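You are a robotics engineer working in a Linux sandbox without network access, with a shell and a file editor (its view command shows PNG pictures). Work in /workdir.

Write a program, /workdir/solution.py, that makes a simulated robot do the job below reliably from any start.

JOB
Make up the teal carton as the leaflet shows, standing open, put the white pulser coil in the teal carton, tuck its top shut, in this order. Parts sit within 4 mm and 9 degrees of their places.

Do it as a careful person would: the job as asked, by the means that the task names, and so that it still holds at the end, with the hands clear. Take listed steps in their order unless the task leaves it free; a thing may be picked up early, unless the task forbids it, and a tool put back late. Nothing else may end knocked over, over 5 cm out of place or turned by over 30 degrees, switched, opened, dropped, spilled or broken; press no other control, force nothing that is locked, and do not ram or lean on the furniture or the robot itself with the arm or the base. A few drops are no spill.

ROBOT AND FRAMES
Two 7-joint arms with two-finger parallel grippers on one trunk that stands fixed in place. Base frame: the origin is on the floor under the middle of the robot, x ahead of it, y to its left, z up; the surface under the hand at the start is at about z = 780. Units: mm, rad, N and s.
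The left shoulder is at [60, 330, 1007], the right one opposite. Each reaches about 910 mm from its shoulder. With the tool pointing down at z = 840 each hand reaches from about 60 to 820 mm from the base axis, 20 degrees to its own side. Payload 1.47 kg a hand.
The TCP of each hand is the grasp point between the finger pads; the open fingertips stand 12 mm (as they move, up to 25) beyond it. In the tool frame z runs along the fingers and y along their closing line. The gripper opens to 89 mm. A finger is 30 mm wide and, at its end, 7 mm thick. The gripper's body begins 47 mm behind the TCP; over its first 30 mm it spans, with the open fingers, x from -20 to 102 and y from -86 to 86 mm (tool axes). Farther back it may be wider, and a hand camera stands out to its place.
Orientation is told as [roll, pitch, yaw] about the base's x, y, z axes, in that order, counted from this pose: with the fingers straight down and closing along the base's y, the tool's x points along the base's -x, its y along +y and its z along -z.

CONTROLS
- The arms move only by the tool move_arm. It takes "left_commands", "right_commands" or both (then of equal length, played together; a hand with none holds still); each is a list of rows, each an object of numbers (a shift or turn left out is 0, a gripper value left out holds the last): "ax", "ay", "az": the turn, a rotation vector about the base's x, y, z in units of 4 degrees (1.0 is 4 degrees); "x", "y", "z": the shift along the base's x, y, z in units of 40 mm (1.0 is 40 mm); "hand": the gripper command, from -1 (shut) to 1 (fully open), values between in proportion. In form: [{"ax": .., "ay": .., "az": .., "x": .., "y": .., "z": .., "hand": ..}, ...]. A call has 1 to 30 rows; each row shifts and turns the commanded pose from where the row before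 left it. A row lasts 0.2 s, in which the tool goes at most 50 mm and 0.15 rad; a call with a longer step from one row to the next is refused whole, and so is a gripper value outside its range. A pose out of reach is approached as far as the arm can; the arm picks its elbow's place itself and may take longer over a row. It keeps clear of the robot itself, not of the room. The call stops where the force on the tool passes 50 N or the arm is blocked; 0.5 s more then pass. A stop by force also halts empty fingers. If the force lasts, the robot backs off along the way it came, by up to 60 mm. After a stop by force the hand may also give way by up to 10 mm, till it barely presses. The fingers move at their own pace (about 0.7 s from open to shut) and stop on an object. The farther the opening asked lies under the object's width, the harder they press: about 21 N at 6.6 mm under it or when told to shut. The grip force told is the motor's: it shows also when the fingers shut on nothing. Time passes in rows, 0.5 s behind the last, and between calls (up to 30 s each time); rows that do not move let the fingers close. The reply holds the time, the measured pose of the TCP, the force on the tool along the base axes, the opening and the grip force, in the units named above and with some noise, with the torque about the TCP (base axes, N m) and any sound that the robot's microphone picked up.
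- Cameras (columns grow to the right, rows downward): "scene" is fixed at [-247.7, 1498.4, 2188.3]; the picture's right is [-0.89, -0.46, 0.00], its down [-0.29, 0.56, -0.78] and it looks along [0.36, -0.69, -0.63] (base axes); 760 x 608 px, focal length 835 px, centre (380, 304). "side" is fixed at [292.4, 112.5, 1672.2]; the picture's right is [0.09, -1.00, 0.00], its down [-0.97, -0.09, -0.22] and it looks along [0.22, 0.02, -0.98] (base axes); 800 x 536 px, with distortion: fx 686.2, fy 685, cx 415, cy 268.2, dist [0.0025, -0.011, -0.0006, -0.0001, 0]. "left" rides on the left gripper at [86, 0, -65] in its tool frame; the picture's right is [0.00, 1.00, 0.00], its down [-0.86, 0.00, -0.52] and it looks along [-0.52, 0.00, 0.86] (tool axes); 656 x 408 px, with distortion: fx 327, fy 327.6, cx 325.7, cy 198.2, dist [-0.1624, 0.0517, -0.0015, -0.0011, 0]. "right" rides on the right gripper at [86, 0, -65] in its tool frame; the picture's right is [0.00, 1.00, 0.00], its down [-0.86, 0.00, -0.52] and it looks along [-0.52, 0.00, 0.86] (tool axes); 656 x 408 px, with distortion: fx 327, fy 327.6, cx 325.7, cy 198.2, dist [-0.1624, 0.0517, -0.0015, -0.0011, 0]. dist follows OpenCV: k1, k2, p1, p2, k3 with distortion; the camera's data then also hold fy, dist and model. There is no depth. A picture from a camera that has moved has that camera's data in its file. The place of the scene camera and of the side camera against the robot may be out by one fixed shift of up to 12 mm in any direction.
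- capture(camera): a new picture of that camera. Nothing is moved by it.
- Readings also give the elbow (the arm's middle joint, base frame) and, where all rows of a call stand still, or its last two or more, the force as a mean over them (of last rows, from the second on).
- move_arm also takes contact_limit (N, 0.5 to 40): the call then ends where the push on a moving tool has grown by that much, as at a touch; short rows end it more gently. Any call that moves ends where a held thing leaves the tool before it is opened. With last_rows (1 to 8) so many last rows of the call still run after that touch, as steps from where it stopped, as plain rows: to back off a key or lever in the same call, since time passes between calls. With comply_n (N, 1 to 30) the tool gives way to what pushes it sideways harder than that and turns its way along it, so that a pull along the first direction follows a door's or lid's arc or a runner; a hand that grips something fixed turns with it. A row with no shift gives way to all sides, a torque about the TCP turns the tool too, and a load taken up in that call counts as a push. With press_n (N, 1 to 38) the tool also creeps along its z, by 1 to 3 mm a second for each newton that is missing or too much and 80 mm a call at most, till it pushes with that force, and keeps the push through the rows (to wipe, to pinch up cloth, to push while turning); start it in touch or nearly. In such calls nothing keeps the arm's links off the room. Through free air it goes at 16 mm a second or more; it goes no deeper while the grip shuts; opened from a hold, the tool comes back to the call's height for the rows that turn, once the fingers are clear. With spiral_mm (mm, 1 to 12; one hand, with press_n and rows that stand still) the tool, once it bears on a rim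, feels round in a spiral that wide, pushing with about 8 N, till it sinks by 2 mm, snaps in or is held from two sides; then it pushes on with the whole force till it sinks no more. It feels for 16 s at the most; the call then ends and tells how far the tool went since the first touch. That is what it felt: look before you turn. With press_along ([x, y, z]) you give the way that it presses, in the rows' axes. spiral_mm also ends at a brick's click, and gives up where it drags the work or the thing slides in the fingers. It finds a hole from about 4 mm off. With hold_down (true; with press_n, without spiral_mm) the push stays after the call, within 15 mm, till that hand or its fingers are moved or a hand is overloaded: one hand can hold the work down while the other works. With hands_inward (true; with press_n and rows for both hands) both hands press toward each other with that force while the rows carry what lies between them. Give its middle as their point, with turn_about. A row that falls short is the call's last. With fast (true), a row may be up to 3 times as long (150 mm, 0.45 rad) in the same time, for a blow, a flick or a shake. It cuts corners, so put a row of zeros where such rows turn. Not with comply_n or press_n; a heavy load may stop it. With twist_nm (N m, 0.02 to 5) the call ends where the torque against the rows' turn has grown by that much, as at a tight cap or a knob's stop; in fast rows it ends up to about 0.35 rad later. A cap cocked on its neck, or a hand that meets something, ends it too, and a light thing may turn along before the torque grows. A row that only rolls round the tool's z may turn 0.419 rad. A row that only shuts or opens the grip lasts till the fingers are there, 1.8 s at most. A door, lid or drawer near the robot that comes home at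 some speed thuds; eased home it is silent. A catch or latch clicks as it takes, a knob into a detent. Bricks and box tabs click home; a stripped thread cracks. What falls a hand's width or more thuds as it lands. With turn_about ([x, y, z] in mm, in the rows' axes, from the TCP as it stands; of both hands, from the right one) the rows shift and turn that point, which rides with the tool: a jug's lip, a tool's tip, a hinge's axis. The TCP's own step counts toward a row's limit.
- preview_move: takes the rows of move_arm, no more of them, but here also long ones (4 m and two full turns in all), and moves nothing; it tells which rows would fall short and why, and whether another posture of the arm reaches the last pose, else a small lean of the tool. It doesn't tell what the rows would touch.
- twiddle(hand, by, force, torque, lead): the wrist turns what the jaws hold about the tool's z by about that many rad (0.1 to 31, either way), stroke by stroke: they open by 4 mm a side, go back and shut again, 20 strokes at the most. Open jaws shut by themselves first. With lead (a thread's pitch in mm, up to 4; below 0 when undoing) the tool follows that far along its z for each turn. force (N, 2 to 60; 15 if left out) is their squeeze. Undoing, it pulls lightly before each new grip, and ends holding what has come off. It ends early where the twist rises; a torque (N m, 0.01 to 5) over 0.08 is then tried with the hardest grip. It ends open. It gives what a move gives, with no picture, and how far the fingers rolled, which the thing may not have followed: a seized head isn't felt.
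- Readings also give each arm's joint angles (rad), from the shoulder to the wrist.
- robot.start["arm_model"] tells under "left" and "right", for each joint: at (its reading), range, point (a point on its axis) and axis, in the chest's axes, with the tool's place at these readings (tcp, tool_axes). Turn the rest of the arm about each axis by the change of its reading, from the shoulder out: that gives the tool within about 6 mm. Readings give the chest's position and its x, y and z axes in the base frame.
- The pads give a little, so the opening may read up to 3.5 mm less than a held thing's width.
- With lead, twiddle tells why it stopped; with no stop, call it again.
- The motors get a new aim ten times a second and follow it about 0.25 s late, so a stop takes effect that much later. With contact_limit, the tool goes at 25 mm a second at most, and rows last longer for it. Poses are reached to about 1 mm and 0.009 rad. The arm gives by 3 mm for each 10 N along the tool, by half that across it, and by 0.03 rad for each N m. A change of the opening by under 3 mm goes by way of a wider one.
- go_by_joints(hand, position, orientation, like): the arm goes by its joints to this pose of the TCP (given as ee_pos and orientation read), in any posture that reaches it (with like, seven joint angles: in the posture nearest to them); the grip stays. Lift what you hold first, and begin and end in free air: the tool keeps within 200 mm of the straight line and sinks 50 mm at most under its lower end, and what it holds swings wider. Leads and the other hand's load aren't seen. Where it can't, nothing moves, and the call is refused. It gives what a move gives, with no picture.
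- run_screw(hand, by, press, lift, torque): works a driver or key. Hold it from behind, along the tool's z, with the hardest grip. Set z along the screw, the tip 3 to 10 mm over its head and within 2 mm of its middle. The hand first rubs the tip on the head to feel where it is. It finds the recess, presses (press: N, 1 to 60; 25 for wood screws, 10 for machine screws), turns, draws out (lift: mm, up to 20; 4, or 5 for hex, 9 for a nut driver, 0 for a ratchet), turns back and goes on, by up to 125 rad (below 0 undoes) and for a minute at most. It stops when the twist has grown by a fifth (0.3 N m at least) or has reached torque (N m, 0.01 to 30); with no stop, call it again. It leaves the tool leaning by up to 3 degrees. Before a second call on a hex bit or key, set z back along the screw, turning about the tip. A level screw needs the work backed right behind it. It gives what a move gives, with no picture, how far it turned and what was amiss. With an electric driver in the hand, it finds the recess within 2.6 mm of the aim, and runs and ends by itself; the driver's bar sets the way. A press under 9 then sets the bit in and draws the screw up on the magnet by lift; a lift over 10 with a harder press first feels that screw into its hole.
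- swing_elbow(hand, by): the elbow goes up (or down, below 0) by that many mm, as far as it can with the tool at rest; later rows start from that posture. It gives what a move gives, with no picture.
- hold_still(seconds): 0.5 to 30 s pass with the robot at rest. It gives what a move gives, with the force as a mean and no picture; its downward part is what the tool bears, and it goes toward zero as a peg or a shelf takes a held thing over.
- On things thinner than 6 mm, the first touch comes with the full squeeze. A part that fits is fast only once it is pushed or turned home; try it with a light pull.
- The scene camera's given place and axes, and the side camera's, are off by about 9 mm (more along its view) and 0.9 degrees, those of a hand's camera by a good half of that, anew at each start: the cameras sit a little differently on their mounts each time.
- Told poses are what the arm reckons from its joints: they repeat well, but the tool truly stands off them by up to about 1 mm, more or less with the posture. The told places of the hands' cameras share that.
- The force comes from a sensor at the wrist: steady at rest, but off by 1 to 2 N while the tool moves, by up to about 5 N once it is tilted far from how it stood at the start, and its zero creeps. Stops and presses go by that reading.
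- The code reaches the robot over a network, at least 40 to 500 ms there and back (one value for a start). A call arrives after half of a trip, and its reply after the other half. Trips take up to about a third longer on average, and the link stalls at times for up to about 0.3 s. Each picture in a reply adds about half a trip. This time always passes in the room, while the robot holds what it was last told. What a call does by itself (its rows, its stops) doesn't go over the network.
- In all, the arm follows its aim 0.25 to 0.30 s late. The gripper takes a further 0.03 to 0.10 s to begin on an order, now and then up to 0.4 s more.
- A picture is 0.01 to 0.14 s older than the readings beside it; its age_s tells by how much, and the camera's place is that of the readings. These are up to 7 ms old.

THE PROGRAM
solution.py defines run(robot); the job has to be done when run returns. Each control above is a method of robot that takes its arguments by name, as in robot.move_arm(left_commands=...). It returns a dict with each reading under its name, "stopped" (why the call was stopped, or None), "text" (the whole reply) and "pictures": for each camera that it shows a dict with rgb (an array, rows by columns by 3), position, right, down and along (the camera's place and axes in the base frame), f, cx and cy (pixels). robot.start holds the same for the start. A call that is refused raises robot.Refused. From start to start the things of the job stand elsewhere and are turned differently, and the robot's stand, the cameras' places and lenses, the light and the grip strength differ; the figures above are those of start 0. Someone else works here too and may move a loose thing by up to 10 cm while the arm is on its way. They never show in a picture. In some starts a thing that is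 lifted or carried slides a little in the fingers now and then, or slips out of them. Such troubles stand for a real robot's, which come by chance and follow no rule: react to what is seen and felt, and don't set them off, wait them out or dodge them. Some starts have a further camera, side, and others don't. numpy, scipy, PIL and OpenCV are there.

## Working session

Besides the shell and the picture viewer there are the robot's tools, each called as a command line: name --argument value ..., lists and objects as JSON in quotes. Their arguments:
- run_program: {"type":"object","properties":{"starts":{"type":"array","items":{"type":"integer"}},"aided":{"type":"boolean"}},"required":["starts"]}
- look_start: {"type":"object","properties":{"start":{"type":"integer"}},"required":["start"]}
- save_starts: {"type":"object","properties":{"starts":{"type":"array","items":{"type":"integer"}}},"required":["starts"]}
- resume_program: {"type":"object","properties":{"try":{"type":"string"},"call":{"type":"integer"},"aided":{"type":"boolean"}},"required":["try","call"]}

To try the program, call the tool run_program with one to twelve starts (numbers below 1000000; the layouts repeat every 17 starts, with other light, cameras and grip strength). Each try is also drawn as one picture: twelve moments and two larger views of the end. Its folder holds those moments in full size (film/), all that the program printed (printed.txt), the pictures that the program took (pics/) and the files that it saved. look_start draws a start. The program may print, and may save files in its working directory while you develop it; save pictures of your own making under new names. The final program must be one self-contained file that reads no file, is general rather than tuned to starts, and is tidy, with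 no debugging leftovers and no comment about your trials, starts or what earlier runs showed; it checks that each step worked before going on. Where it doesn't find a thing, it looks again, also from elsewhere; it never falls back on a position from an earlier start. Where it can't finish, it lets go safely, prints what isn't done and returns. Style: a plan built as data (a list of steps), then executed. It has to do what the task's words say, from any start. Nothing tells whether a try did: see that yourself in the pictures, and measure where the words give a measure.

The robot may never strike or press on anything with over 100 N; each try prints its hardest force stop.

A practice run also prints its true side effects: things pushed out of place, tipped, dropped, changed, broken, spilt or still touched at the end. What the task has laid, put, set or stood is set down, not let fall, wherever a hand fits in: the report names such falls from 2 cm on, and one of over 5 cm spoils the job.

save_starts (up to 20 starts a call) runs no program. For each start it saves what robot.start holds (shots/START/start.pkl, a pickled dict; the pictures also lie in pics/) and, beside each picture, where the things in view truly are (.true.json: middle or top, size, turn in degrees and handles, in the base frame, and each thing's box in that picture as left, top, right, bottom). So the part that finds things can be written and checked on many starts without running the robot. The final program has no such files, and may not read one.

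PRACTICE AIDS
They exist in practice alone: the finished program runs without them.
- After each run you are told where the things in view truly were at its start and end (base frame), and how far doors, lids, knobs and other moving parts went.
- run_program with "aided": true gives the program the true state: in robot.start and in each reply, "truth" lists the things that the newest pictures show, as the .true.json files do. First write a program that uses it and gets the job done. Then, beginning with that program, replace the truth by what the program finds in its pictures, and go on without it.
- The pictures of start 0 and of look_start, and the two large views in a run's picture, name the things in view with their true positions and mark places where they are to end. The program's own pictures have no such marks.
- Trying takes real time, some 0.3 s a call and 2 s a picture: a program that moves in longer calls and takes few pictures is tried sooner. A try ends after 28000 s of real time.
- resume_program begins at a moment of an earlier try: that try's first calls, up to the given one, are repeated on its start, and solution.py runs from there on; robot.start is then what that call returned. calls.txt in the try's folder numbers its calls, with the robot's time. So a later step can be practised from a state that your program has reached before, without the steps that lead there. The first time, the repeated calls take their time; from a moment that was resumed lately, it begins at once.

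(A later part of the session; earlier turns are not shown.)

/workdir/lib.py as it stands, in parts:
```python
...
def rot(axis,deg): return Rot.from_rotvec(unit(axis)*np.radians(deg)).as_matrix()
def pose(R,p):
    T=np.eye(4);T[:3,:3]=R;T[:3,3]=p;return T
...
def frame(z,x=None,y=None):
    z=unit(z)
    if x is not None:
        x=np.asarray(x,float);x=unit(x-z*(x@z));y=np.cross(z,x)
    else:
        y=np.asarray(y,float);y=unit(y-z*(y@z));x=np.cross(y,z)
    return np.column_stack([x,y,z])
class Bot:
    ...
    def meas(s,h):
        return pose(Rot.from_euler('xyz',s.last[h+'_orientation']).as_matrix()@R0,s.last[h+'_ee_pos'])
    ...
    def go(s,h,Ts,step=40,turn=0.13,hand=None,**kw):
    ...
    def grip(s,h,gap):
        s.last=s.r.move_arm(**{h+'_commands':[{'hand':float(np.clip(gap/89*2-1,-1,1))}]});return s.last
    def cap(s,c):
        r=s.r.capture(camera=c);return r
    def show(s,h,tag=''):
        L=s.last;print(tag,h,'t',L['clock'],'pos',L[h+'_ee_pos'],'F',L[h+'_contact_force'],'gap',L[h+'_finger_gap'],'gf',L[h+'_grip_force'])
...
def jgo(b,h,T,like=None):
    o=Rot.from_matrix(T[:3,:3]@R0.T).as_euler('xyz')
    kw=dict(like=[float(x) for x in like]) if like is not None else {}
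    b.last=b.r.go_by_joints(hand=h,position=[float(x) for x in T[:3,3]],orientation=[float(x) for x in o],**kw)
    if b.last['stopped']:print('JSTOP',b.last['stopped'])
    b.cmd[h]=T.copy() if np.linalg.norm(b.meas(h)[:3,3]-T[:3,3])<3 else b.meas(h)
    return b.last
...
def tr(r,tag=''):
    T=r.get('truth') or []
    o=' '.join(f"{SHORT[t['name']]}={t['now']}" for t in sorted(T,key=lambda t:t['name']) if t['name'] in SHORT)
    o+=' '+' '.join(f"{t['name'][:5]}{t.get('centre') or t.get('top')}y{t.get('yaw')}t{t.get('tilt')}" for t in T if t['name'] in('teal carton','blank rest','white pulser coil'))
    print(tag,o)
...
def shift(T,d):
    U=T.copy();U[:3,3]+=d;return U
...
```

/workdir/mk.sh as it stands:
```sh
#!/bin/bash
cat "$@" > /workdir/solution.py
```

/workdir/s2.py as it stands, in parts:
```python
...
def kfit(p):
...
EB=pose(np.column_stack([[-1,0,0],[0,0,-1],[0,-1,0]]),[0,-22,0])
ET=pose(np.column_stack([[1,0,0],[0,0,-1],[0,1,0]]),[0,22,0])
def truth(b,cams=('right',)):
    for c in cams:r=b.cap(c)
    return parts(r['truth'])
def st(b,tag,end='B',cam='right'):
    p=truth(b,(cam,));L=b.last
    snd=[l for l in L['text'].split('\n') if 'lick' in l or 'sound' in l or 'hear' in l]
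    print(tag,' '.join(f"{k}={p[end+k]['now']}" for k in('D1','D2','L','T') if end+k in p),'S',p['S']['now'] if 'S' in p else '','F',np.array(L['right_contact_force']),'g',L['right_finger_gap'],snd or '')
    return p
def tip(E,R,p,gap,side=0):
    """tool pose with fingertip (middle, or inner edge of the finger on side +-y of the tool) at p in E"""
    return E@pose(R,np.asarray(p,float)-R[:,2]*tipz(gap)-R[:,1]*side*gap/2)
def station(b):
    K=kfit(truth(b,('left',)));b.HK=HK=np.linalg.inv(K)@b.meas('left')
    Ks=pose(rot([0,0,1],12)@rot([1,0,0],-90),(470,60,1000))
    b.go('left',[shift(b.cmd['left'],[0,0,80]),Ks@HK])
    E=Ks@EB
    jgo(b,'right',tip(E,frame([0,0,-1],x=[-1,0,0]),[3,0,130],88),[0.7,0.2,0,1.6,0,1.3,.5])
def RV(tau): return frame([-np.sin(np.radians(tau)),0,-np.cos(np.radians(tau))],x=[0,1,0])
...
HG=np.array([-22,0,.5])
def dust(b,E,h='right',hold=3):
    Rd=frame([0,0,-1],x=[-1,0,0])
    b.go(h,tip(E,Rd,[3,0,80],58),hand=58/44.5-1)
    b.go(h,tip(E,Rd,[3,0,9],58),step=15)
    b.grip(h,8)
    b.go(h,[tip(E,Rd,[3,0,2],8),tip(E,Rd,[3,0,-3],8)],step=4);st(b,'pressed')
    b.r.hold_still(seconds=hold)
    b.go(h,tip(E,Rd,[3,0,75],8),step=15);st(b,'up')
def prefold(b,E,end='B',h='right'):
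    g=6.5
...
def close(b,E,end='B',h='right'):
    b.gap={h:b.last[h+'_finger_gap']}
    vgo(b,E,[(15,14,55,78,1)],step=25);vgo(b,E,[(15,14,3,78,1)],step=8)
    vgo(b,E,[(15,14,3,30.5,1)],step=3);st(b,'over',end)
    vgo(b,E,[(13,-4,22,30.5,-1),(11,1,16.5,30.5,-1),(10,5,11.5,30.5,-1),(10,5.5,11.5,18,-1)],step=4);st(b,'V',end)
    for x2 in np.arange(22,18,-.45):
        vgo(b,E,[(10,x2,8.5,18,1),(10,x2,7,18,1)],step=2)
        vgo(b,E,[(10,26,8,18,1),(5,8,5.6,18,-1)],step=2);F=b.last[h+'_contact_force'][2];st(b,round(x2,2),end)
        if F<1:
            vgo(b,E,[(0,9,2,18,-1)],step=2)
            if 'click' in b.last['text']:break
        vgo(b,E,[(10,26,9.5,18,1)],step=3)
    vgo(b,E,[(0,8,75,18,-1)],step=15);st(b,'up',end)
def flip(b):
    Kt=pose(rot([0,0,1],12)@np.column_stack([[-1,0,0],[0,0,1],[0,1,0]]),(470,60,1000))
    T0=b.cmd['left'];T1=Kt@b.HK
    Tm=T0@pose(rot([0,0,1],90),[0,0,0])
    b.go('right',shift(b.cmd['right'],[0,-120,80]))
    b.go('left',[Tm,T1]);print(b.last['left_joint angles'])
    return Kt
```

run_program --starts '[10]' --aided true

```text
start 10: the program ran to its end; ended at 156 s after 92 calls; force stops 0; side effects: teal carton is still touched; teal carton  back is still touched; picture: runs/021_start10/film.png
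truly, at the start (base frame, mm): white pulser coil middle [540.0, 52.0, 790.0], turned 23.0 degrees; teal carton top [554.0, 163.0, 819.0], turned 170.0 degrees; back box flap middle [565.0, -244.0, 915.0], turned to -18.0 degrees (shut 90.0, open -18.0); top lid middle [522.0, 235.0, 802.0], turned to 0.0 degrees (shut 90.0, open 0.0); top tuck middle [527.0, 262.0, 802.0], turned to 0.0 degrees (shut 90.0, open 0.0); carton panel middle [514.0, 191.0, 802.0], turned to 6.0 degrees (shut 0.0, open 90.0); side panel middle [514.0, 191.0, 799.0], turned to 6.0 degrees (shut 0.0, open 90.0); bottom label-side dust flap middle [507.0, 160.0, 799.0], turned to -0.0 degrees (shut 90.0, open 0.0); top far-side dust flap middle [562.0, 215.0, 800.0], turned to 0.0 degrees (shut 90.0, open 0.0); carton panel middle [558.0, 183.0, 800.0], turned to 6.0 degrees (shut 0.0, open 90.0); blank rest middle [539.0, 187.0, 789.0], turned -100.0 degrees; bottom far-side dust flap middle [553.0, 151.0, 799.0], turned to 0.0 degrees (shut 90.0, open 0.0); bottom tuck middle [544.0, 112.0, 796.0], turned to -0.0 degrees (shut 90.0, open 0.0); bottom lid middle [549.0, 140.0, 796.0], turned to -0.0 degrees (shut 90.0, open 0.0); left box flap middle [456.0, -330.0, 912.0], turned to -18.0 degrees (shut 90.0, open -18.0); sealed carton middle [495.0, -283.0, 850.0], turned 0.0 degrees
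truly, at the end (base frame, mm): teal carton middle [451.0, 53.0, 998.0], turned -78.0 degrees; white pulser coil middle [540.0, 52.0, 790.0], turned 23.0 degrees; teal carton top [473.0, 58.0, 977.0], turned -78.0 degrees; carton panel middle [467.0, 82.0, 998.0], turned to 96.5 degrees (shut 0.0, open 90.0); carton panel middle [493.0, 67.0, 998.0], turned to 96.5 degrees (shut 0.0, open 90.0); top far-side dust flap middle [468.0, 82.0, 1031.0], turned to 0.0 degrees (shut 90.0, open 0.0); bottom far-side dust flap middle [469.0, 72.0, 972.0], turned to 67.3 degrees (shut 90.0, open 0.0); bottom label-side dust flap middle [474.0, 49.0, 978.0], turned to 100.0 degrees (shut 90.0, open 0.0); side panel middle [477.0, 38.0, 998.0], turned to 96.5 degrees (shut 0.0, open 90.0); top lid middle [493.0, 66.0, 1043.0], turned to 0.2 degrees (shut 90.0, open 0.0); bottom lid middle [463.0, 56.0, 957.0], turned to 33.2 degrees (shut 90.0, open 0.0); top label-side dust flap middle [476.0, 37.0, 1030.0], turned to -0.0 degrees (shut 90.0, open 0.0); bottom tuck middle [476.0, 59.0, 946.0], turned to 130.0 degrees (shut 90.0, open 0.0); top tuck middle [493.0, 66.0, 1070.0], turned to 0.0 degrees (shut 90.0, open 0.0); blank rest middle [539.0, 187.0, 789.0], turned -100.0 degrees; carton leaflet middle [741.0, 43.0, 913.0], turned -88.0 degrees
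truly, parts that move: back box flap turns from 90 (shut) to -18 (open) degrees: -18 at the start, -18 to -18 on the way, -18 at the end; top lid turns from 90 (shut) to 0 (open) degrees: 0 at the start, 0 to 0.3 on the way, 0.2 at the end; top tuck turns from 90 (shut) to 0 (open) degrees: 0 at the start, 0 to 0.1 on the way, 0 at the end; carton panel turns from 0 (shut) to 90 (open) degrees: 6 at the start, 6 to 6 on the way, 6 at the end; side panel turns from 0 (shut) to 90 (open) degrees: 6 at the start, 6 to 132.5 on the way, 96.5 at the end; bottom label-side dust flap turns from 90 (shut) to 0 (open) degrees: -0 at the start, -0 to 100 on the way, 100 at the end; top far-side dust flap turns from 90 (shut) to 0 (open) degrees: 0 at the start, 0 to 0 on the way, 0 at the end; carton panel turns from 0 (shut) to 90 (open) degrees: 6 at the start, 6 to 6 on the way, 6 at the end
lift S 90.2 corner [36.7, -23.0, 836.0] mid [14.9, -20.8, 858.0] yaw -24.0 gap 45.6 gf 17.6 Fz 0.4
pressed D1=100.0 D2=100.0 L=-0.1 T=-0.0 S 96.4 F [-0.1  0.2  1.4] g 8.8 ['heard: thud, thud']
up D1=57.9 D2=100.0 L=-0.1 T=-0.0 S 96.4 F [-0.1  0.2 -0.2] g 8.8 ['heard: thud']
prefolded D1=57.2 D2=100.0 L=-28.9 T=61.5 S 96.4 F [ 0.1  0.1 -0.1] g 15.7 
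over D1=86.1 D2=100.0 L=37.2 T=61.5 S 96.4 F [0.  0.2 0.1] g 30.7 ['heard: thud']
V D1=84.3 D2=100.0 L=70.8 T=81.3 S 96.4 F [-0.2  0.1  0.1] g 17.9 
22.0 D1=84.9 D2=100.0 L=72.8 T=96.8 S 96.4 F [-0.8  0.4  4.7] g 17.9 
21.55 D1=86.7 D2=100.0 L=79.5 T=99.7 S 96.3 F [-0.5  0.9  1.7] g 17.6 
21.1 D1=86.7 D2=100.0 L=79.6 T=101.6 S 96.3 F [-0.6  0.9  2.6] g 17.6 
20.65 D1=85.5 D2=100.0 L=75.2 T=113.7 S 96.5 F [-0.7  1.   3.9] g 17.6 
20.2 D1=97.1 D2=100.0 L=75.5 T=119.6 S 96.5 F [-0.8  1.   3.6] g 17.6 ['heard: thud']
19.75 D1=97.4 D2=100.0 L=76.6 T=130.0 S 96.4 F [-0.1  0.7  2.9] g 17.9 ['heard: thud']
19.3 D1=97.4 D2=100.0 L=76.6 T=130.0 S 96.4 F [-0.1  0.6  3. ] g 17.9 ['heard: thud']
18.85 D1=97.4 D2=100.0 L=76.6 T=130.0 S 96.4 F [-0.4  0.6  3. ] g 17.6 ['heard: thud']
18.4 D1=97.5 D2=100.0 L=76.6 T=130.0 S 96.4 F [-0.1  0.5  3. ] g 17.9 ['heard: thud']
up D1=76.5 D2=100.0 L=48.3 T=130.0 S 96.5 F [-0.2  0.6 -0.3] g 17.9 
[0.026, -0.14, 0.112, 2.499, 1.642, 1.152, -2.335]
off right 13.9 ['right hand out of reach, approached as far as the arm can: row 4 (row 4: the arm is stretched; short by 15.0 mm and 0.0 rad)']
0 every row is in reach
-5 every row is in reach
-10 every row is in reach
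-15 every row is in reach
-20 every row is in reach
-30 every row is in reach
```

```bash
cd /workdir; sed -n 17,32p runs/021*/calls.txt | tr '\n' ';'; cat > exp.py <<'E'
def run(robot):
    b=Bot(robot);h='right'
    def S(tag):
        p=truth(b,('left',));K=kfit(p);H=np.linalg.inv(b.meas('left'))@K
        print(tag,p['S']['now'] if 'S' in p else [v['now'] for k,v in p.items() if k=='P'],H[:3,3],Rot.from_matrix(H[:3,:3]).as_euler('xyz',degrees=True),b.last['left_finger_gap'],b.last['left_grip_force']);return K
    K=S('start');HK=np.linalg.inv(K)@b.meas('left')
    b.r.hold_still(seconds=5);S('5s')
    b.go('left',shift(b.cmd['left'],[0,0,80]));S('up')
    Ks=pose(rot([0,0,1],12)@rot([1,0,0],-90),(470,60,1000))
    b.go('left',Ks@HK);S('station');E=Ks@EB
    jgo(b,'right',tip(E,frame([0,0,-1],x=[-1,0,0]),[3,0,110],88),[0.7,0.2,0,1.6,0,1.3,.5]);E=S('worker')@EB
    Rd=frame([0,0,-1],x=[-1,0,0])
    b.go(h,tip(E,Rd,[3,0,80],58),hand=58/44.5-1)
    b.go(h,tip(E,Rd,[3,0,9],58),step=15);S('down')
    b.grip(h,8);S('sq')
    b.go(h,tip(E,Rd,[3,0,2],8),step=4);S('2')
    b.go(h,tip(E,Rd,[3,0,-3],8),step=4);S('-3')
E
./mk.sh lib.py s1.py s2.py exp.py
```

```text
17 40.7 s move_arm;18 42.3 s move_arm;19 42.6 s capture;20 43.1 s capture;21 47.1 s move_arm;22 52.2 s go_by_joints;23 52.5 s capture;24 53.9 s move_arm;25 55.8 s move_arm;26 57.2 s move_arm;27 58.7 s move_arm;28 59.0 s capture;29 63.0 s hold_still;30 65.1 s move_arm;31 65.5 s capture;32 69.1 s move_arm;
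```

resume_program --try "runs/021_start10" --call 19 --aided true

```text
start 10: the program ran to its end; ended at 70 s after 18 calls; force stops 0; side effects: teal carton is still touched; teal carton  back is still touched; teal carton  base flap a is still touched; teal carton  base flap b is still touched; picture: runs/022_start10/film.png
truly, at the start (base frame, mm): white pulser coil middle [540.0, 52.0, 790.0], turned 23.0 degrees; teal carton top [554.0, 163.0, 819.0], turned 170.0 degrees; back box flap middle [565.0, -244.0, 915.0], turned to -18.0 degrees (shut 90.0, open -18.0); top lid middle [522.0, 235.0, 802.0], turned to 0.0 degrees (shut 90.0, open 0.0); top tuck middle [527.0, 262.0, 802.0], turned to 0.0 degrees (shut 90.0, open 0.0); carton panel middle [514.0, 191.0, 802.0], turned to 6.0 degrees (shut 0.0, open 90.0); side panel middle [514.0, 191.0, 799.0], turned to 6.0 degrees (shut 0.0, open 90.0); bottom label-side dust flap middle [507.0, 160.0, 799.0], turned to -0.0 degrees (shut 90.0, open 0.0); top far-side dust flap middle [562.0, 215.0, 800.0], turned to 0.0 degrees (shut 90.0, open 0.0); carton panel middle [558.0, 183.0, 800.0], turned to 6.0 degrees (shut 0.0, open 90.0); blank rest middle [539.0, 187.0, 789.0], turned -100.0 degrees; bottom far-side dust flap middle [553.0, 151.0, 799.0], turned to 0.0 degrees (shut 90.0, open 0.0); bottom tuck middle [544.0, 112.0, 796.0], turned to -0.0 degrees (shut 90.0, open 0.0); bottom lid middle [549.0, 140.0, 796.0], turned to -0.0 degrees (shut 90.0, open 0.0); left box flap middle [456.0, -330.0, 912.0], turned to -18.0 degrees (shut 90.0, open -18.0); sealed carton middle [495.0, -283.0, 850.0], turned 0.0 degrees
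truly, at the end (base frame, mm): teal carton middle [493.0, 63.0, 1000.0], turned -78.0 degrees; white pulser coil middle [540.0, 52.0, 790.0], turned 23.0 degrees; teal carton top [471.0, 58.0, 1020.0], turned -78.0 degrees; carton panel middle [466.0, 82.0, 999.0], turned to 95.2 degrees (shut 0.0, open 90.0); bottom far-side dust flap middle [468.0, 71.0, 1019.0], turned to 100.0 degrees (shut 90.0, open 0.0); bottom lid middle [493.0, 63.0, 1044.0], turned to -0.1 degrees (shut 90.0, open 0.0); bottom label-side dust flap middle [473.0, 49.0, 1020.0], turned to 100.0 degrees (shut 90.0, open 0.0); carton panel middle [449.0, 57.0, 999.0], turned to 95.1 degrees (shut 0.0, open 90.0); top far-side dust flap middle [465.0, 81.0, 967.0], turned to 0.0 degrees (shut 90.0, open 0.0); bottom tuck middle [492.0, 63.0, 1072.0], turned to -0.0 degrees (shut 90.0, open 0.0); side panel middle [476.0, 38.0, 1000.0], turned to 95.2 degrees (shut 0.0, open 90.0); top lid middle [449.0, 57.0, 955.0], turned to 0.3 degrees (shut 90.0, open 0.0); top label-side dust flap middle [477.0, 38.0, 967.0], turned to -0.0 degrees (shut 90.0, open 0.0); top tuck middle [450.0, 56.0, 927.0], turned to 0.0 degrees (shut 90.0, open 0.0); blank rest middle [539.0, 187.0, 789.0], turned -100.0 degrees; carton leaflet middle [741.0, 43.0, 913.0], turned -88.0 degrees
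truly, parts that move: back box flap turns from 90 (shut) to -18 (open) degrees: -18 at the start, -18 to -18 on the way, -18 at the end; top lid turns from 90 (shut) to 0 (open) degrees: 0 at the start, 0 to 0.3 on the way, 0.3 at the end; top tuck turns from 90 (shut) to 0 (open) degrees: 0 at the start, 0 to 0 on the way, 0 at the end; carton panel turns from 0 (shut) to 90 (open) degrees: 6 at the start, 6 to 6 on the way, 6 at the end; side panel turns from 0 (shut) to 90 (open) degrees: 6 at the start, 6 to 132.5 on the way, 95.2 at the end; bottom label-side dust flap turns from 90 (shut) to 0 (open) degrees: -0 at the start, -0 to 100 on the way, 100 at the end; top far-side dust flap turns from 90 (shut) to 0 (open) degrees: 0 at the start, 0 to 0 on the way, 0 at the end; carton panel turns from 0 (shut) to 90 (open) degrees: 6 at the start, 6 to 6 on the way, 6 at the end
start 90.2 [ 1.8  0.7 18.6] [-165.1    0.3   89.4] 45.6 17.3
5s 90.2 [ 1.8  0.7 18.6] [-165.1    0.2   89.9] 45.6 17.3
up 95.5 [ 1.5  1.1 18.4] [-165.8   -2.7   89.1] 45.1 17.3
station 95.2 [ 1.2  1.1 18.8] [-165.7   -2.6   89.2] 45.1 16.9
worker 95.2 [ 1.5  1.2 19.3] [-165.6   -2.4   89.3] 45.1 17.4
down 95.2 [ 1.5  1.2 19. ] [-165.7   -2.4   89.2] 45.1 16.7
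sq 95.2 [ 1.5  1.2 19. ] [-165.7   -2.4   89.2] 45.1 17.0
2 95.2 [ 1.5  1.2 19.2] [-165.6   -2.4   89.3] 45.1 17.1
-3 95.2 [ 1.3  1.3 19.3] [-165.7   -2.3   89.2] 45.1 17.0
```

```bash
cd /workdir
python3 - <<'E'
s=open('/workdir/s2.py').read()
s=s.replace('(470,60,1000)','(470,60,950)').replace('[3,0,130],88','[3,0,110],88').replace('np.arange(22,18,-.45)','np.arange(23,18,-.45)')
s=s.replace('''def dust(b,E,h='right',hold=3):
    Rd=frame([0,0,-1],x=[-1,0,0])
    b.go(h,tip(E,Rd,[3,0,80],58),hand=58/44.5-1)
    b.go(h,tip(E,Rd,[3,0,9],58),step=15)
    b.grip(h,8)
    b.go(h,[tip(E,Rd,[3,0,2],8),tip(E,Rd,[3,0,-3],8)],step=4);st(b,'pressed')
    b.r.hold_still(seconds=hold)
    b.go(h,tip(E,Rd,[3,0,75],8),step=15);st(b,'up')
''','''def square(b,E,h='right'):
    Rd=frame([0,0,-1],x=[-1,0,0])
    b.go(h,tip(E,Rd,[0,0,80],60),hand=60/44.5-1)
    b.go(h,tip(E,Rd,[0,0,-8],46),step=15)
    b.grip(h,43);st(b,'w');print(b.last['right_grip_force'])
    b.grip('left',50);st(b,'h open')
    b.grip('left',39);st(b,'h shut')
    b.grip(h,56);st(b,'w open')
def dust(b,E,end='B',h='right',hold=3):
    Rd=frame([0,0,-1],x=[-1,0,0])
    b.go(h,tip(E,Rd,[3,0,9],58),step=15)
    b.grip(h,8)
    b.go(h,[tip(E,Rd,[3,0,2],8),tip(E,Rd,[3,0,-2.5],8)],step=4);st(b,'pressed',end)
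    b.r.hold_still(seconds=hold)
    b.go(h,tip(E,Rd,[3,0,75],8),step=15);st(b,'up',end)
''')
s=s.replace("[0,-120,80]","[0,-120,50]")
open('/workdir/s2.py','w').write(s)
E
cat > exp.py <<'E'
def run(robot):
    b=Bot(robot)
    station(b)
    En=pose(rot([0,0,1],12)@rot([1,0,0],-90),(470,60,950))@EB
    E=kfit(truth(b))@EB;E[:3,:3]=En[:3,:3]
    a=b.meas('left')[:3,1];a*=np.sign(a@E[:3,0]);E[:3,:3]=frame([0,0,1],x=a)
    square(b,E);K=kfit(truth(b));E=K@EB;b.HK=np.linalg.inv(K)@b.meas('left')
    dust(b,E);prefold(b,E);close(b,E)
    Kt=flip(b);E=Kt@ET
    b.go('right',tip(E,RV(0),[-22,0,110],16),hand=16/44.5-1)
    E=kfit(truth(b))@ET
    prefold(b,E,'T')
    b.go('right',shift(b.cmd['right'],[0,-150,60]))
    Ks=pose(rot([0,0,1],10)@np.column_stack([[-1,0,0],[0,0,1],[0,1,0]]),(480,-40,830))
    b.go('left',Ks@b.HK);b.show('left')
    b.go('left',shift(Ks@b.HK,[0,0,-35]),step=3,contact_limit=3);b.show('left');tr(b.cap('left'))
E
./mk.sh lib.py s1.py s2.py exp.py
```

```text
(no output)
```

resume_program --try "runs/021_start10" --call 19 --aided true

```text
start 10: the program ran to its end; ended at 208 s after 106 calls; force stops 0; side effects: teal carton is still touched; teal carton  back is still touched; picture: runs/023_start10/film.png
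truly, at the start (base frame, mm): white pulser coil middle [540.0, 52.0, 790.0], turned 23.0 degrees; teal carton top [554.0, 163.0, 819.0], turned 170.0 degrees; back box flap middle [565.0, -244.0, 915.0], turned to -18.0 degrees (shut 90.0, open -18.0); top lid middle [522.0, 235.0, 802.0], turned to 0.0 degrees (shut 90.0, open 0.0); top tuck middle [527.0, 262.0, 802.0], turned to 0.0 degrees (shut 90.0, open 0.0); carton panel middle [514.0, 191.0, 802.0], turned to 6.0 degrees (shut 0.0, open 90.0); side panel middle [514.0, 191.0, 799.0], turned to 6.0 degrees (shut 0.0, open 90.0); bottom label-side dust flap middle [507.0, 160.0, 799.0], turned to -0.0 degrees (shut 90.0, open 0.0); top far-side dust flap middle [562.0, 215.0, 800.0], turned to 0.0 degrees (shut 90.0, open 0.0); carton panel middle [558.0, 183.0, 800.0], turned to 6.0 degrees (shut 0.0, open 90.0); blank rest middle [539.0, 187.0, 789.0], turned -100.0 degrees; bottom far-side dust flap middle [553.0, 151.0, 799.0], turned to 0.0 degrees (shut 90.0, open 0.0); bottom tuck middle [544.0, 112.0, 796.0], turned to -0.0 degrees (shut 90.0, open 0.0); bottom lid middle [549.0, 140.0, 796.0], turned to -0.0 degrees (shut 90.0, open 0.0); left box flap middle [456.0, -330.0, 912.0], turned to -18.0 degrees (shut 90.0, open -18.0); sealed carton middle [495.0, -283.0, 850.0], turned 0.0 degrees
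truly, at the end (base frame, mm): teal carton middle [461.0, -42.0, 808.0], turned -80.0 degrees; white pulser coil middle [540.0, 52.0, 790.0], turned 23.0 degrees; teal carton top [483.0, -38.0, 788.0], turned -80.0 degrees; carton panel middle [479.0, -16.0, 808.0], turned to 89.8 degrees (shut 0.0, open 90.0); bottom far-side dust flap middle [480.0, -28.0, 786.0], turned to 89.3 degrees (shut 90.0, open 0.0); top far-side dust flap middle [480.0, -16.0, 841.0], turned to 0.0 degrees (shut 90.0, open 0.0); carton panel middle [505.0, -34.0, 808.0], turned to 89.8 degrees (shut 0.0, open 90.0); bottom lid middle [483.0, -38.0, 785.0], turned to 90.0 degrees (shut 90.0, open 0.0); bottom tuck middle [502.0, -35.0, 792.0], turned to 102.8 degrees (shut 90.0, open 0.0); bottom label-side dust flap middle [486.0, -49.0, 788.0], turned to 100.0 degrees (shut 90.0, open 0.0); side panel middle [487.0, -60.0, 808.0], turned to 89.8 degrees (shut 0.0, open 90.0); top label-side dust flap middle [485.0, -61.0, 841.0], turned to -0.0 degrees (shut 90.0, open 0.0); top lid middle [516.0, -32.0, 849.0], turned to -32.8 degrees (shut 90.0, open 0.0); top tuck middle [522.0, -31.0, 872.0], turned to 81.7 degrees (shut 90.0, open 0.0); blank rest middle [539.0, 187.0, 789.0], turned -100.0 degrees; back box flap middle [565.0, -244.0, 915.0], turned to -18.0 degrees (shut 90.0, open -18.0)
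truly, parts that move: back box flap turns from 90 (shut) to -18 (open) degrees: -18 at the start, -18 to -18 on the way, -18 at the end; top lid turns from 90 (shut) to 0 (open) degrees: 0 at the start, -59.4 to 0.3 on the way, -32.8 at the end; top tuck turns from 90 (shut) to 0 (open) degrees: 0 at the start, 0 to 81.7 on the way, 81.7 at the end; carton panel turns from 0 (shut) to 90 (open) degrees: 6 at the start, 6 to 6 on the way, 6 at the end; side panel turns from 0 (shut) to 90 (open) degrees: 6 at the start, 6 to 90.2 on the way, 89.8 at the end; bottom label-side dust flap turns from 90 (shut) to 0 (open) degrees: -0 at the start, -0 to 100 on the way, 100 at the end; top far-side dust flap turns from 90 (shut) to 0 (open) degrees: 0 at the start, 0 to 0 on the way, 0 at the end; carton panel turns from 0 (shut) to 90 (open) degrees: 6 at the start, 6 to 6 on the way, 6 at the end
w D1=0.3 D2=0.4 L=-0.1 T=-0.0 S 89.9 F [ 0.2 -0.7  0.1] g 45.6 
4.8
h open D1=0.3 D2=0.4 L=-0.1 T=-0.0 S 90.0 F [-0.1  0.3  0. ] g 45.6 
h shut D1=0.4 D2=0.5 L=-0.1 T=-0.0 S 90.0 F [0.  0.1 0. ] g 45.6 
w open D1=0.4 D2=0.5 L=-0.1 T=-0.0 S 90.0 F [-0.1  0.1  0.1] g 56.3 
pressed D1=100.0 D2=100.0 L=-0.1 T=-0.0 S 90.0 F [0.  0.3 1.1] g 7.7 ['heard: thud, thud']
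up D1=57.8 D2=100.0 L=-0.1 T=-0.0 S 90.0 F [0.  0.2 0. ] g 7.7 ['heard: thud']
prefolded D1=57.1 D2=100.0 L=-28.7 T=69.5 S 90.0 F [ 0.1  0.3 -0.3] g 16.3 
over D1=92.2 D2=100.0 L=43.9 T=68.5 S 90.0 F [0.4 0.3 0.1] g 28.0 ['heard: thud']
V D1=86.7 D2=100.0 L=72.1 T=74.6 S 89.9 F [-0.2  0.1  0. ] g 17.6 ['heard: thud']
23.0 D1=88.2 D2=100.0 L=81.9 T=75.1 S 89.9 F [-0.4  0.   1.6] g 17.6 
22.55 D1=88.1 D2=100.0 L=81.6 T=77.8 S 89.9 F [0.1 0.3 1.5] g 17.6 
22.1 D1=88.1 D2=100.0 L=81.6 T=78.1 S 90.0 F [-0.5  0.8  1.8] g 17.6 
21.65 D1=88.1 D2=100.0 L=81.5 T=78.3 S 89.9 F [-0.4  0.3  1.6] g 17.6 
21.2 D1=86.9 D2=100.0 L=73.1 T=91.5 S 89.9 F [-0.2 -0.6  6.1] g 17.6 
20.75 D1=86.9 D2=100.0 L=72.9 T=94.3 S 89.9 F [ 0.7 -0.1  6.1] g 17.9 
20.3 D1=89.3 D2=100.0 L=90.0 T=102.8 S 89.9 F [ 0.   0.5 -0.1] g 17.6 ['heard: click, thud']
19.85 D1=89.3 D2=100.0 L=90.0 T=102.8 S 89.9 F [0.2 0.5 0. ] g 17.6 
19.4 D1=89.3 D2=100.0 L=90.0 T=102.8 S 89.9 F [ 0.3  0.5 -0.3] g 17.6 
18.95 D1=89.3 D2=100.0 L=90.0 T=102.8 S 89.9 F [0.3 0.4 0. ] g 17.6 
18.5 D1=89.3 D2=100.0 L=90.0 T=102.8 S 89.9 F [ 0.3  0.3 -0.1] g 17.6 
18.05 D1=89.3 D2=100.0 L=90.0 T=102.8 S 89.9 F [ 0.2  0.4 -0.1] g 17.6 
up D1=89.3 D2=100.0 L=90.0 T=102.8 S 89.9 F [ 0.   0.5 -0.1] g 17.6 
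[0.035, -0.012, 0.103, 2.506, 1.686, 1.155, -2.477]
prefolded D1=0.0 D2=-0.0 L=-33.7 T=81.7 S 89.9 F [ 0.2  0.4 -0.2] g 16.0 
 left t 204.4 pos [478.0, -22.4, 832.6] F [0.3, 0.1, -0.4] gap 45.6 gf 13.3
STOP left stopped in row 9 (left hand): the force on the tool changed by as much as was asked; the commanded pose now lies on the row's line, as far along as the tool got
 left t 207.1 pos [478.5, -21.5, 812.6] F [-0.2, -0.1, -0.1] gap 45.6 gf 13.2
 BD1=89.3 BD2=100.0 BL=90.0 BT=102.8 P=89.8 P=89.8 S=89.8 TD1=0.0 TD2=-0.0 TL=-32.9 TT=81.7 teal [461.0, -42.0, 808.0]y-80.0t0 white[540.0, 52.0, 790.0]y23.0t0 teal [483.0, -38.0, 788.0]y-80.0tNone blank[539.0, 187.0, 789.0]y-100.0t0
```

```bash
cd /workdir && ls && cat lib.py
```

```text
crop.py
exp.py
kin.py
lib.py
mk.sh
mont.py
pics
pv.py
rp.sh
runs
s1.py
s2.py
shots
solution.py
start0
t1.py
t2.py
t3.py
t4.py
v
import numpy as np, cv2, time
from scipy.spatial.transform import Rotation as Rot
R0=np.diag([-1.,1.,-1.])
def unit(v):
    v=np.asarray(v,float); return v/np.linalg.norm(v)
def rot(axis,deg): return Rot.from_rotvec(unit(axis)*np.radians(deg)).as_matrix()
def pose(R,p):
    T=np.eye(4);T[:3,:3]=R;T[:3,3]=p;return T
def rpy(r,p,y): return Rot.from_euler('xyz',[r,p,y],degrees=True).as_matrix()@R0
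def frame(z,x=None,y=None):
    z=unit(z)
    if x is not None:
        x=np.asarray(x,float);x=unit(x-z*(x@z));y=np.cross(z,x)
    else:
        y=np.asarray(y,float);y=unit(y-z*(y@z));x=np.cross(y,z)
    return np.column_stack([x,y,z])
class Bot:
    def __init__(s,robot):
        s.r=robot;s.last=robot.start;s.n=0
        s.cmd={h:s.meas(h) for h in('left','right')}
    def meas(s,h):
        return pose(Rot.from_euler('xyz',s.last[h+'_orientation']).as_matrix()@R0,s.last[h+'_ee_pos'])
    def rows(s,T0,Ts,step=40,turn=0.13,hand=None):
        out=[]
        for T in Ts:
            d=T[:3,3]-T0[:3,3];w=Rot.from_matrix(T[:3,:3]@T0[:3,:3].T).as_rotvec()
            n=max(1,int(np.ceil(max(np.linalg.norm(d)/step,np.linalg.norm(w)/turn))))
            a=np.degrees(w)/4/n;b=d/40/n
            for i in range(n):
                r=dict(x=float(b[0]),y=float(b[1]),z=float(b[2]),ax=float(a[0]),ay=float(a[1]),az=float(a[2]))
                if hand is not None:r['hand']=hand
                out.append(r)
            T0=T
        return out
    def go(s,h,Ts,step=40,turn=0.13,hand=None,**kw):
        if not isinstance(Ts,list):Ts=[Ts]
        rows=s.rows(s.cmd[h],Ts,step,turn,hand)
        for i in range(0,len(rows),30):
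            s.last=s.r.move_arm(**{h+'_commands':rows[i:i+30]},**kw)
            if s.last['stopped']:
                print('STOP',h,s.last['stopped']);s.cmd[h]=s.meas(h);return s.last
        s.cmd[h]=Ts[-1].copy()
        e=np.linalg.norm(s.meas(h)[:3,3]-Ts[-1][:3,3])
        if e>4 or 'out of reach' in s.last['text']:
            print('off',h,round(e,1),[l for l in s.last['text'].split('\n') if 'reach' in l]);s.cmd[h]=s.meas(h)
        return s.last
    def grip(s,h,gap):
        s.last=s.r.move_arm(**{h+'_commands':[{'hand':float(np.clip(gap/89*2-1,-1,1))}]});return s.last
    def cap(s,c):
        r=s.r.capture(camera=c);return r
    def show(s,h,tag=''):
        L=s.last;print(tag,h,'t',L['clock'],'pos',L[h+'_ee_pos'],'F',L[h+'_contact_force'],'gap',L[h+'_finger_gap'],'gf',L[h+'_grip_force'])
def look(target,direction,dist,xhint):
    """tool pose whose camera looks along direction at target"""
    a=unit(direction);d=-np.asarray(xhint,float);d=unit(d-a*(d@a));r=np.cross(d,a)
    Ct=np.column_stack([[0,1,0],[-.8573,0,-.5147],[-.5147,0,.8573]])
    R=np.column_stack([r,d,a])@Ct.T
    R=Rot.from_matrix(R).as_matrix()
    return pose(R,np.asarray(target)-a*dist-R@np.array([86,0,-65.]))
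def tipz(gap): return 12+np.sqrt(55**2-(gap/2-9)**2)-42.04
def jgo(b,h,T,like=None):
    o=Rot.from_matrix(T[:3,:3]@R0.T).as_euler('xyz')
    kw=dict(like=[float(x) for x in like]) if like is not None else {}
    b.last=b.r.go_by_joints(hand=h,position=[float(x) for x in T[:3,3]],orientation=[float(x) for x in o],**kw)
    if b.last['stopped']:print('JSTOP',b.last['stopped'])
    b.cmd[h]=T.copy() if np.linalg.norm(b.meas(h)[:3,3]-T[:3,3])<3 else b.meas(h)
    return b.last
SHORT={'carton panel':'P','side panel':'S','top lid':'TL','top tuck':'TT','bottom lid':'BL','bottom tuck':'BT','bottom label-side dust flap':'BD2','bottom far-side dust flap':'BD1','top label-side dust flap':'TD2','top far-side dust flap':'TD1'}
def tr(r,tag=''):
    T=r.get('truth') or []
    o=' '.join(f"{SHORT[t['name']]}={t['now']}" for t in sorted(T,key=lambda t:t['name']) if t['name'] in SHORT)
    o+=' '+' '.join(f"{t['name'][:5]}{t.get('centre') or t.get('top')}y{t.get('yaw')}t{t.get('tilt')}" for t in T if t['name'] in('teal carton','blank rest','white pulser coil'))
    print(tag,o)
def tq(b,tag='',cam='left',h='left',keys=('S',)):
    T=b.cap(cam).get('truth') or []
    o=' '.join(f"{SHORT[t['name']]}={t['now']}" for t in sorted(T,key=lambda t:t['name']) if SHORT.get(t['name']) in keys)
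    o+=' '+' '.join(f"{[int(x) for x in t['centre']]}" for t in T if t['name']=='teal carton' and 'centre' in t)
    L=b.last;print(tag,o,'gap',L[h+'_finger_gap'],'gf',L[h+'_grip_force'],'F',L[h+'_contact_force'])
def flat_truth(robot):
    """frame on the rest: x to far edge, y to top, origin under the flat's middle at z=0"""
    t=[t for t in robot.start['truth'] if t['name']=='teal carton'][0]
    R=rot([0,0,1],t['yaw']+180)
    p=np.array(t['top'])+R@np.array([-22,20.55,0]);p[2]=0
    return pose(R,p)

def about(T,p,axis,deg):
    R=rot(axis,deg);p=np.asarray(p,float);return pose(R,p-R@p)@T
def shift(T,d):
    U=T.copy();U[:3,3]+=d;return U
def parts(T):
    o={}
    for t in T:
        n=SHORT.get(t['name'])
        if t['name']=='teal carton':n='C' if 'centre' in t else 'G'
        if t['name']=='white pulser coil':n='coil'
        if n:o[n]=t
    return o
def tube(b,W,tag,cam='left'):
    p=parts(b.cap(cam)['truth']);I=np.linalg.inv(W)
    f=lambda x:(I@np.r_[x,1])[:3].round(1).tolist()
    print(tag,'S',p['S']['now'] if 'S' in p else None,'corner',f(p['S']['pivot']) if 'S' in p else None,'mid',f(p['G']['top']),'yaw',p['G']['yaw'],'gap',b.last['left_finger_gap'],'gf',b.last['left_grip_force'],'Fz',b.last['left_contact_force'][2])
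```

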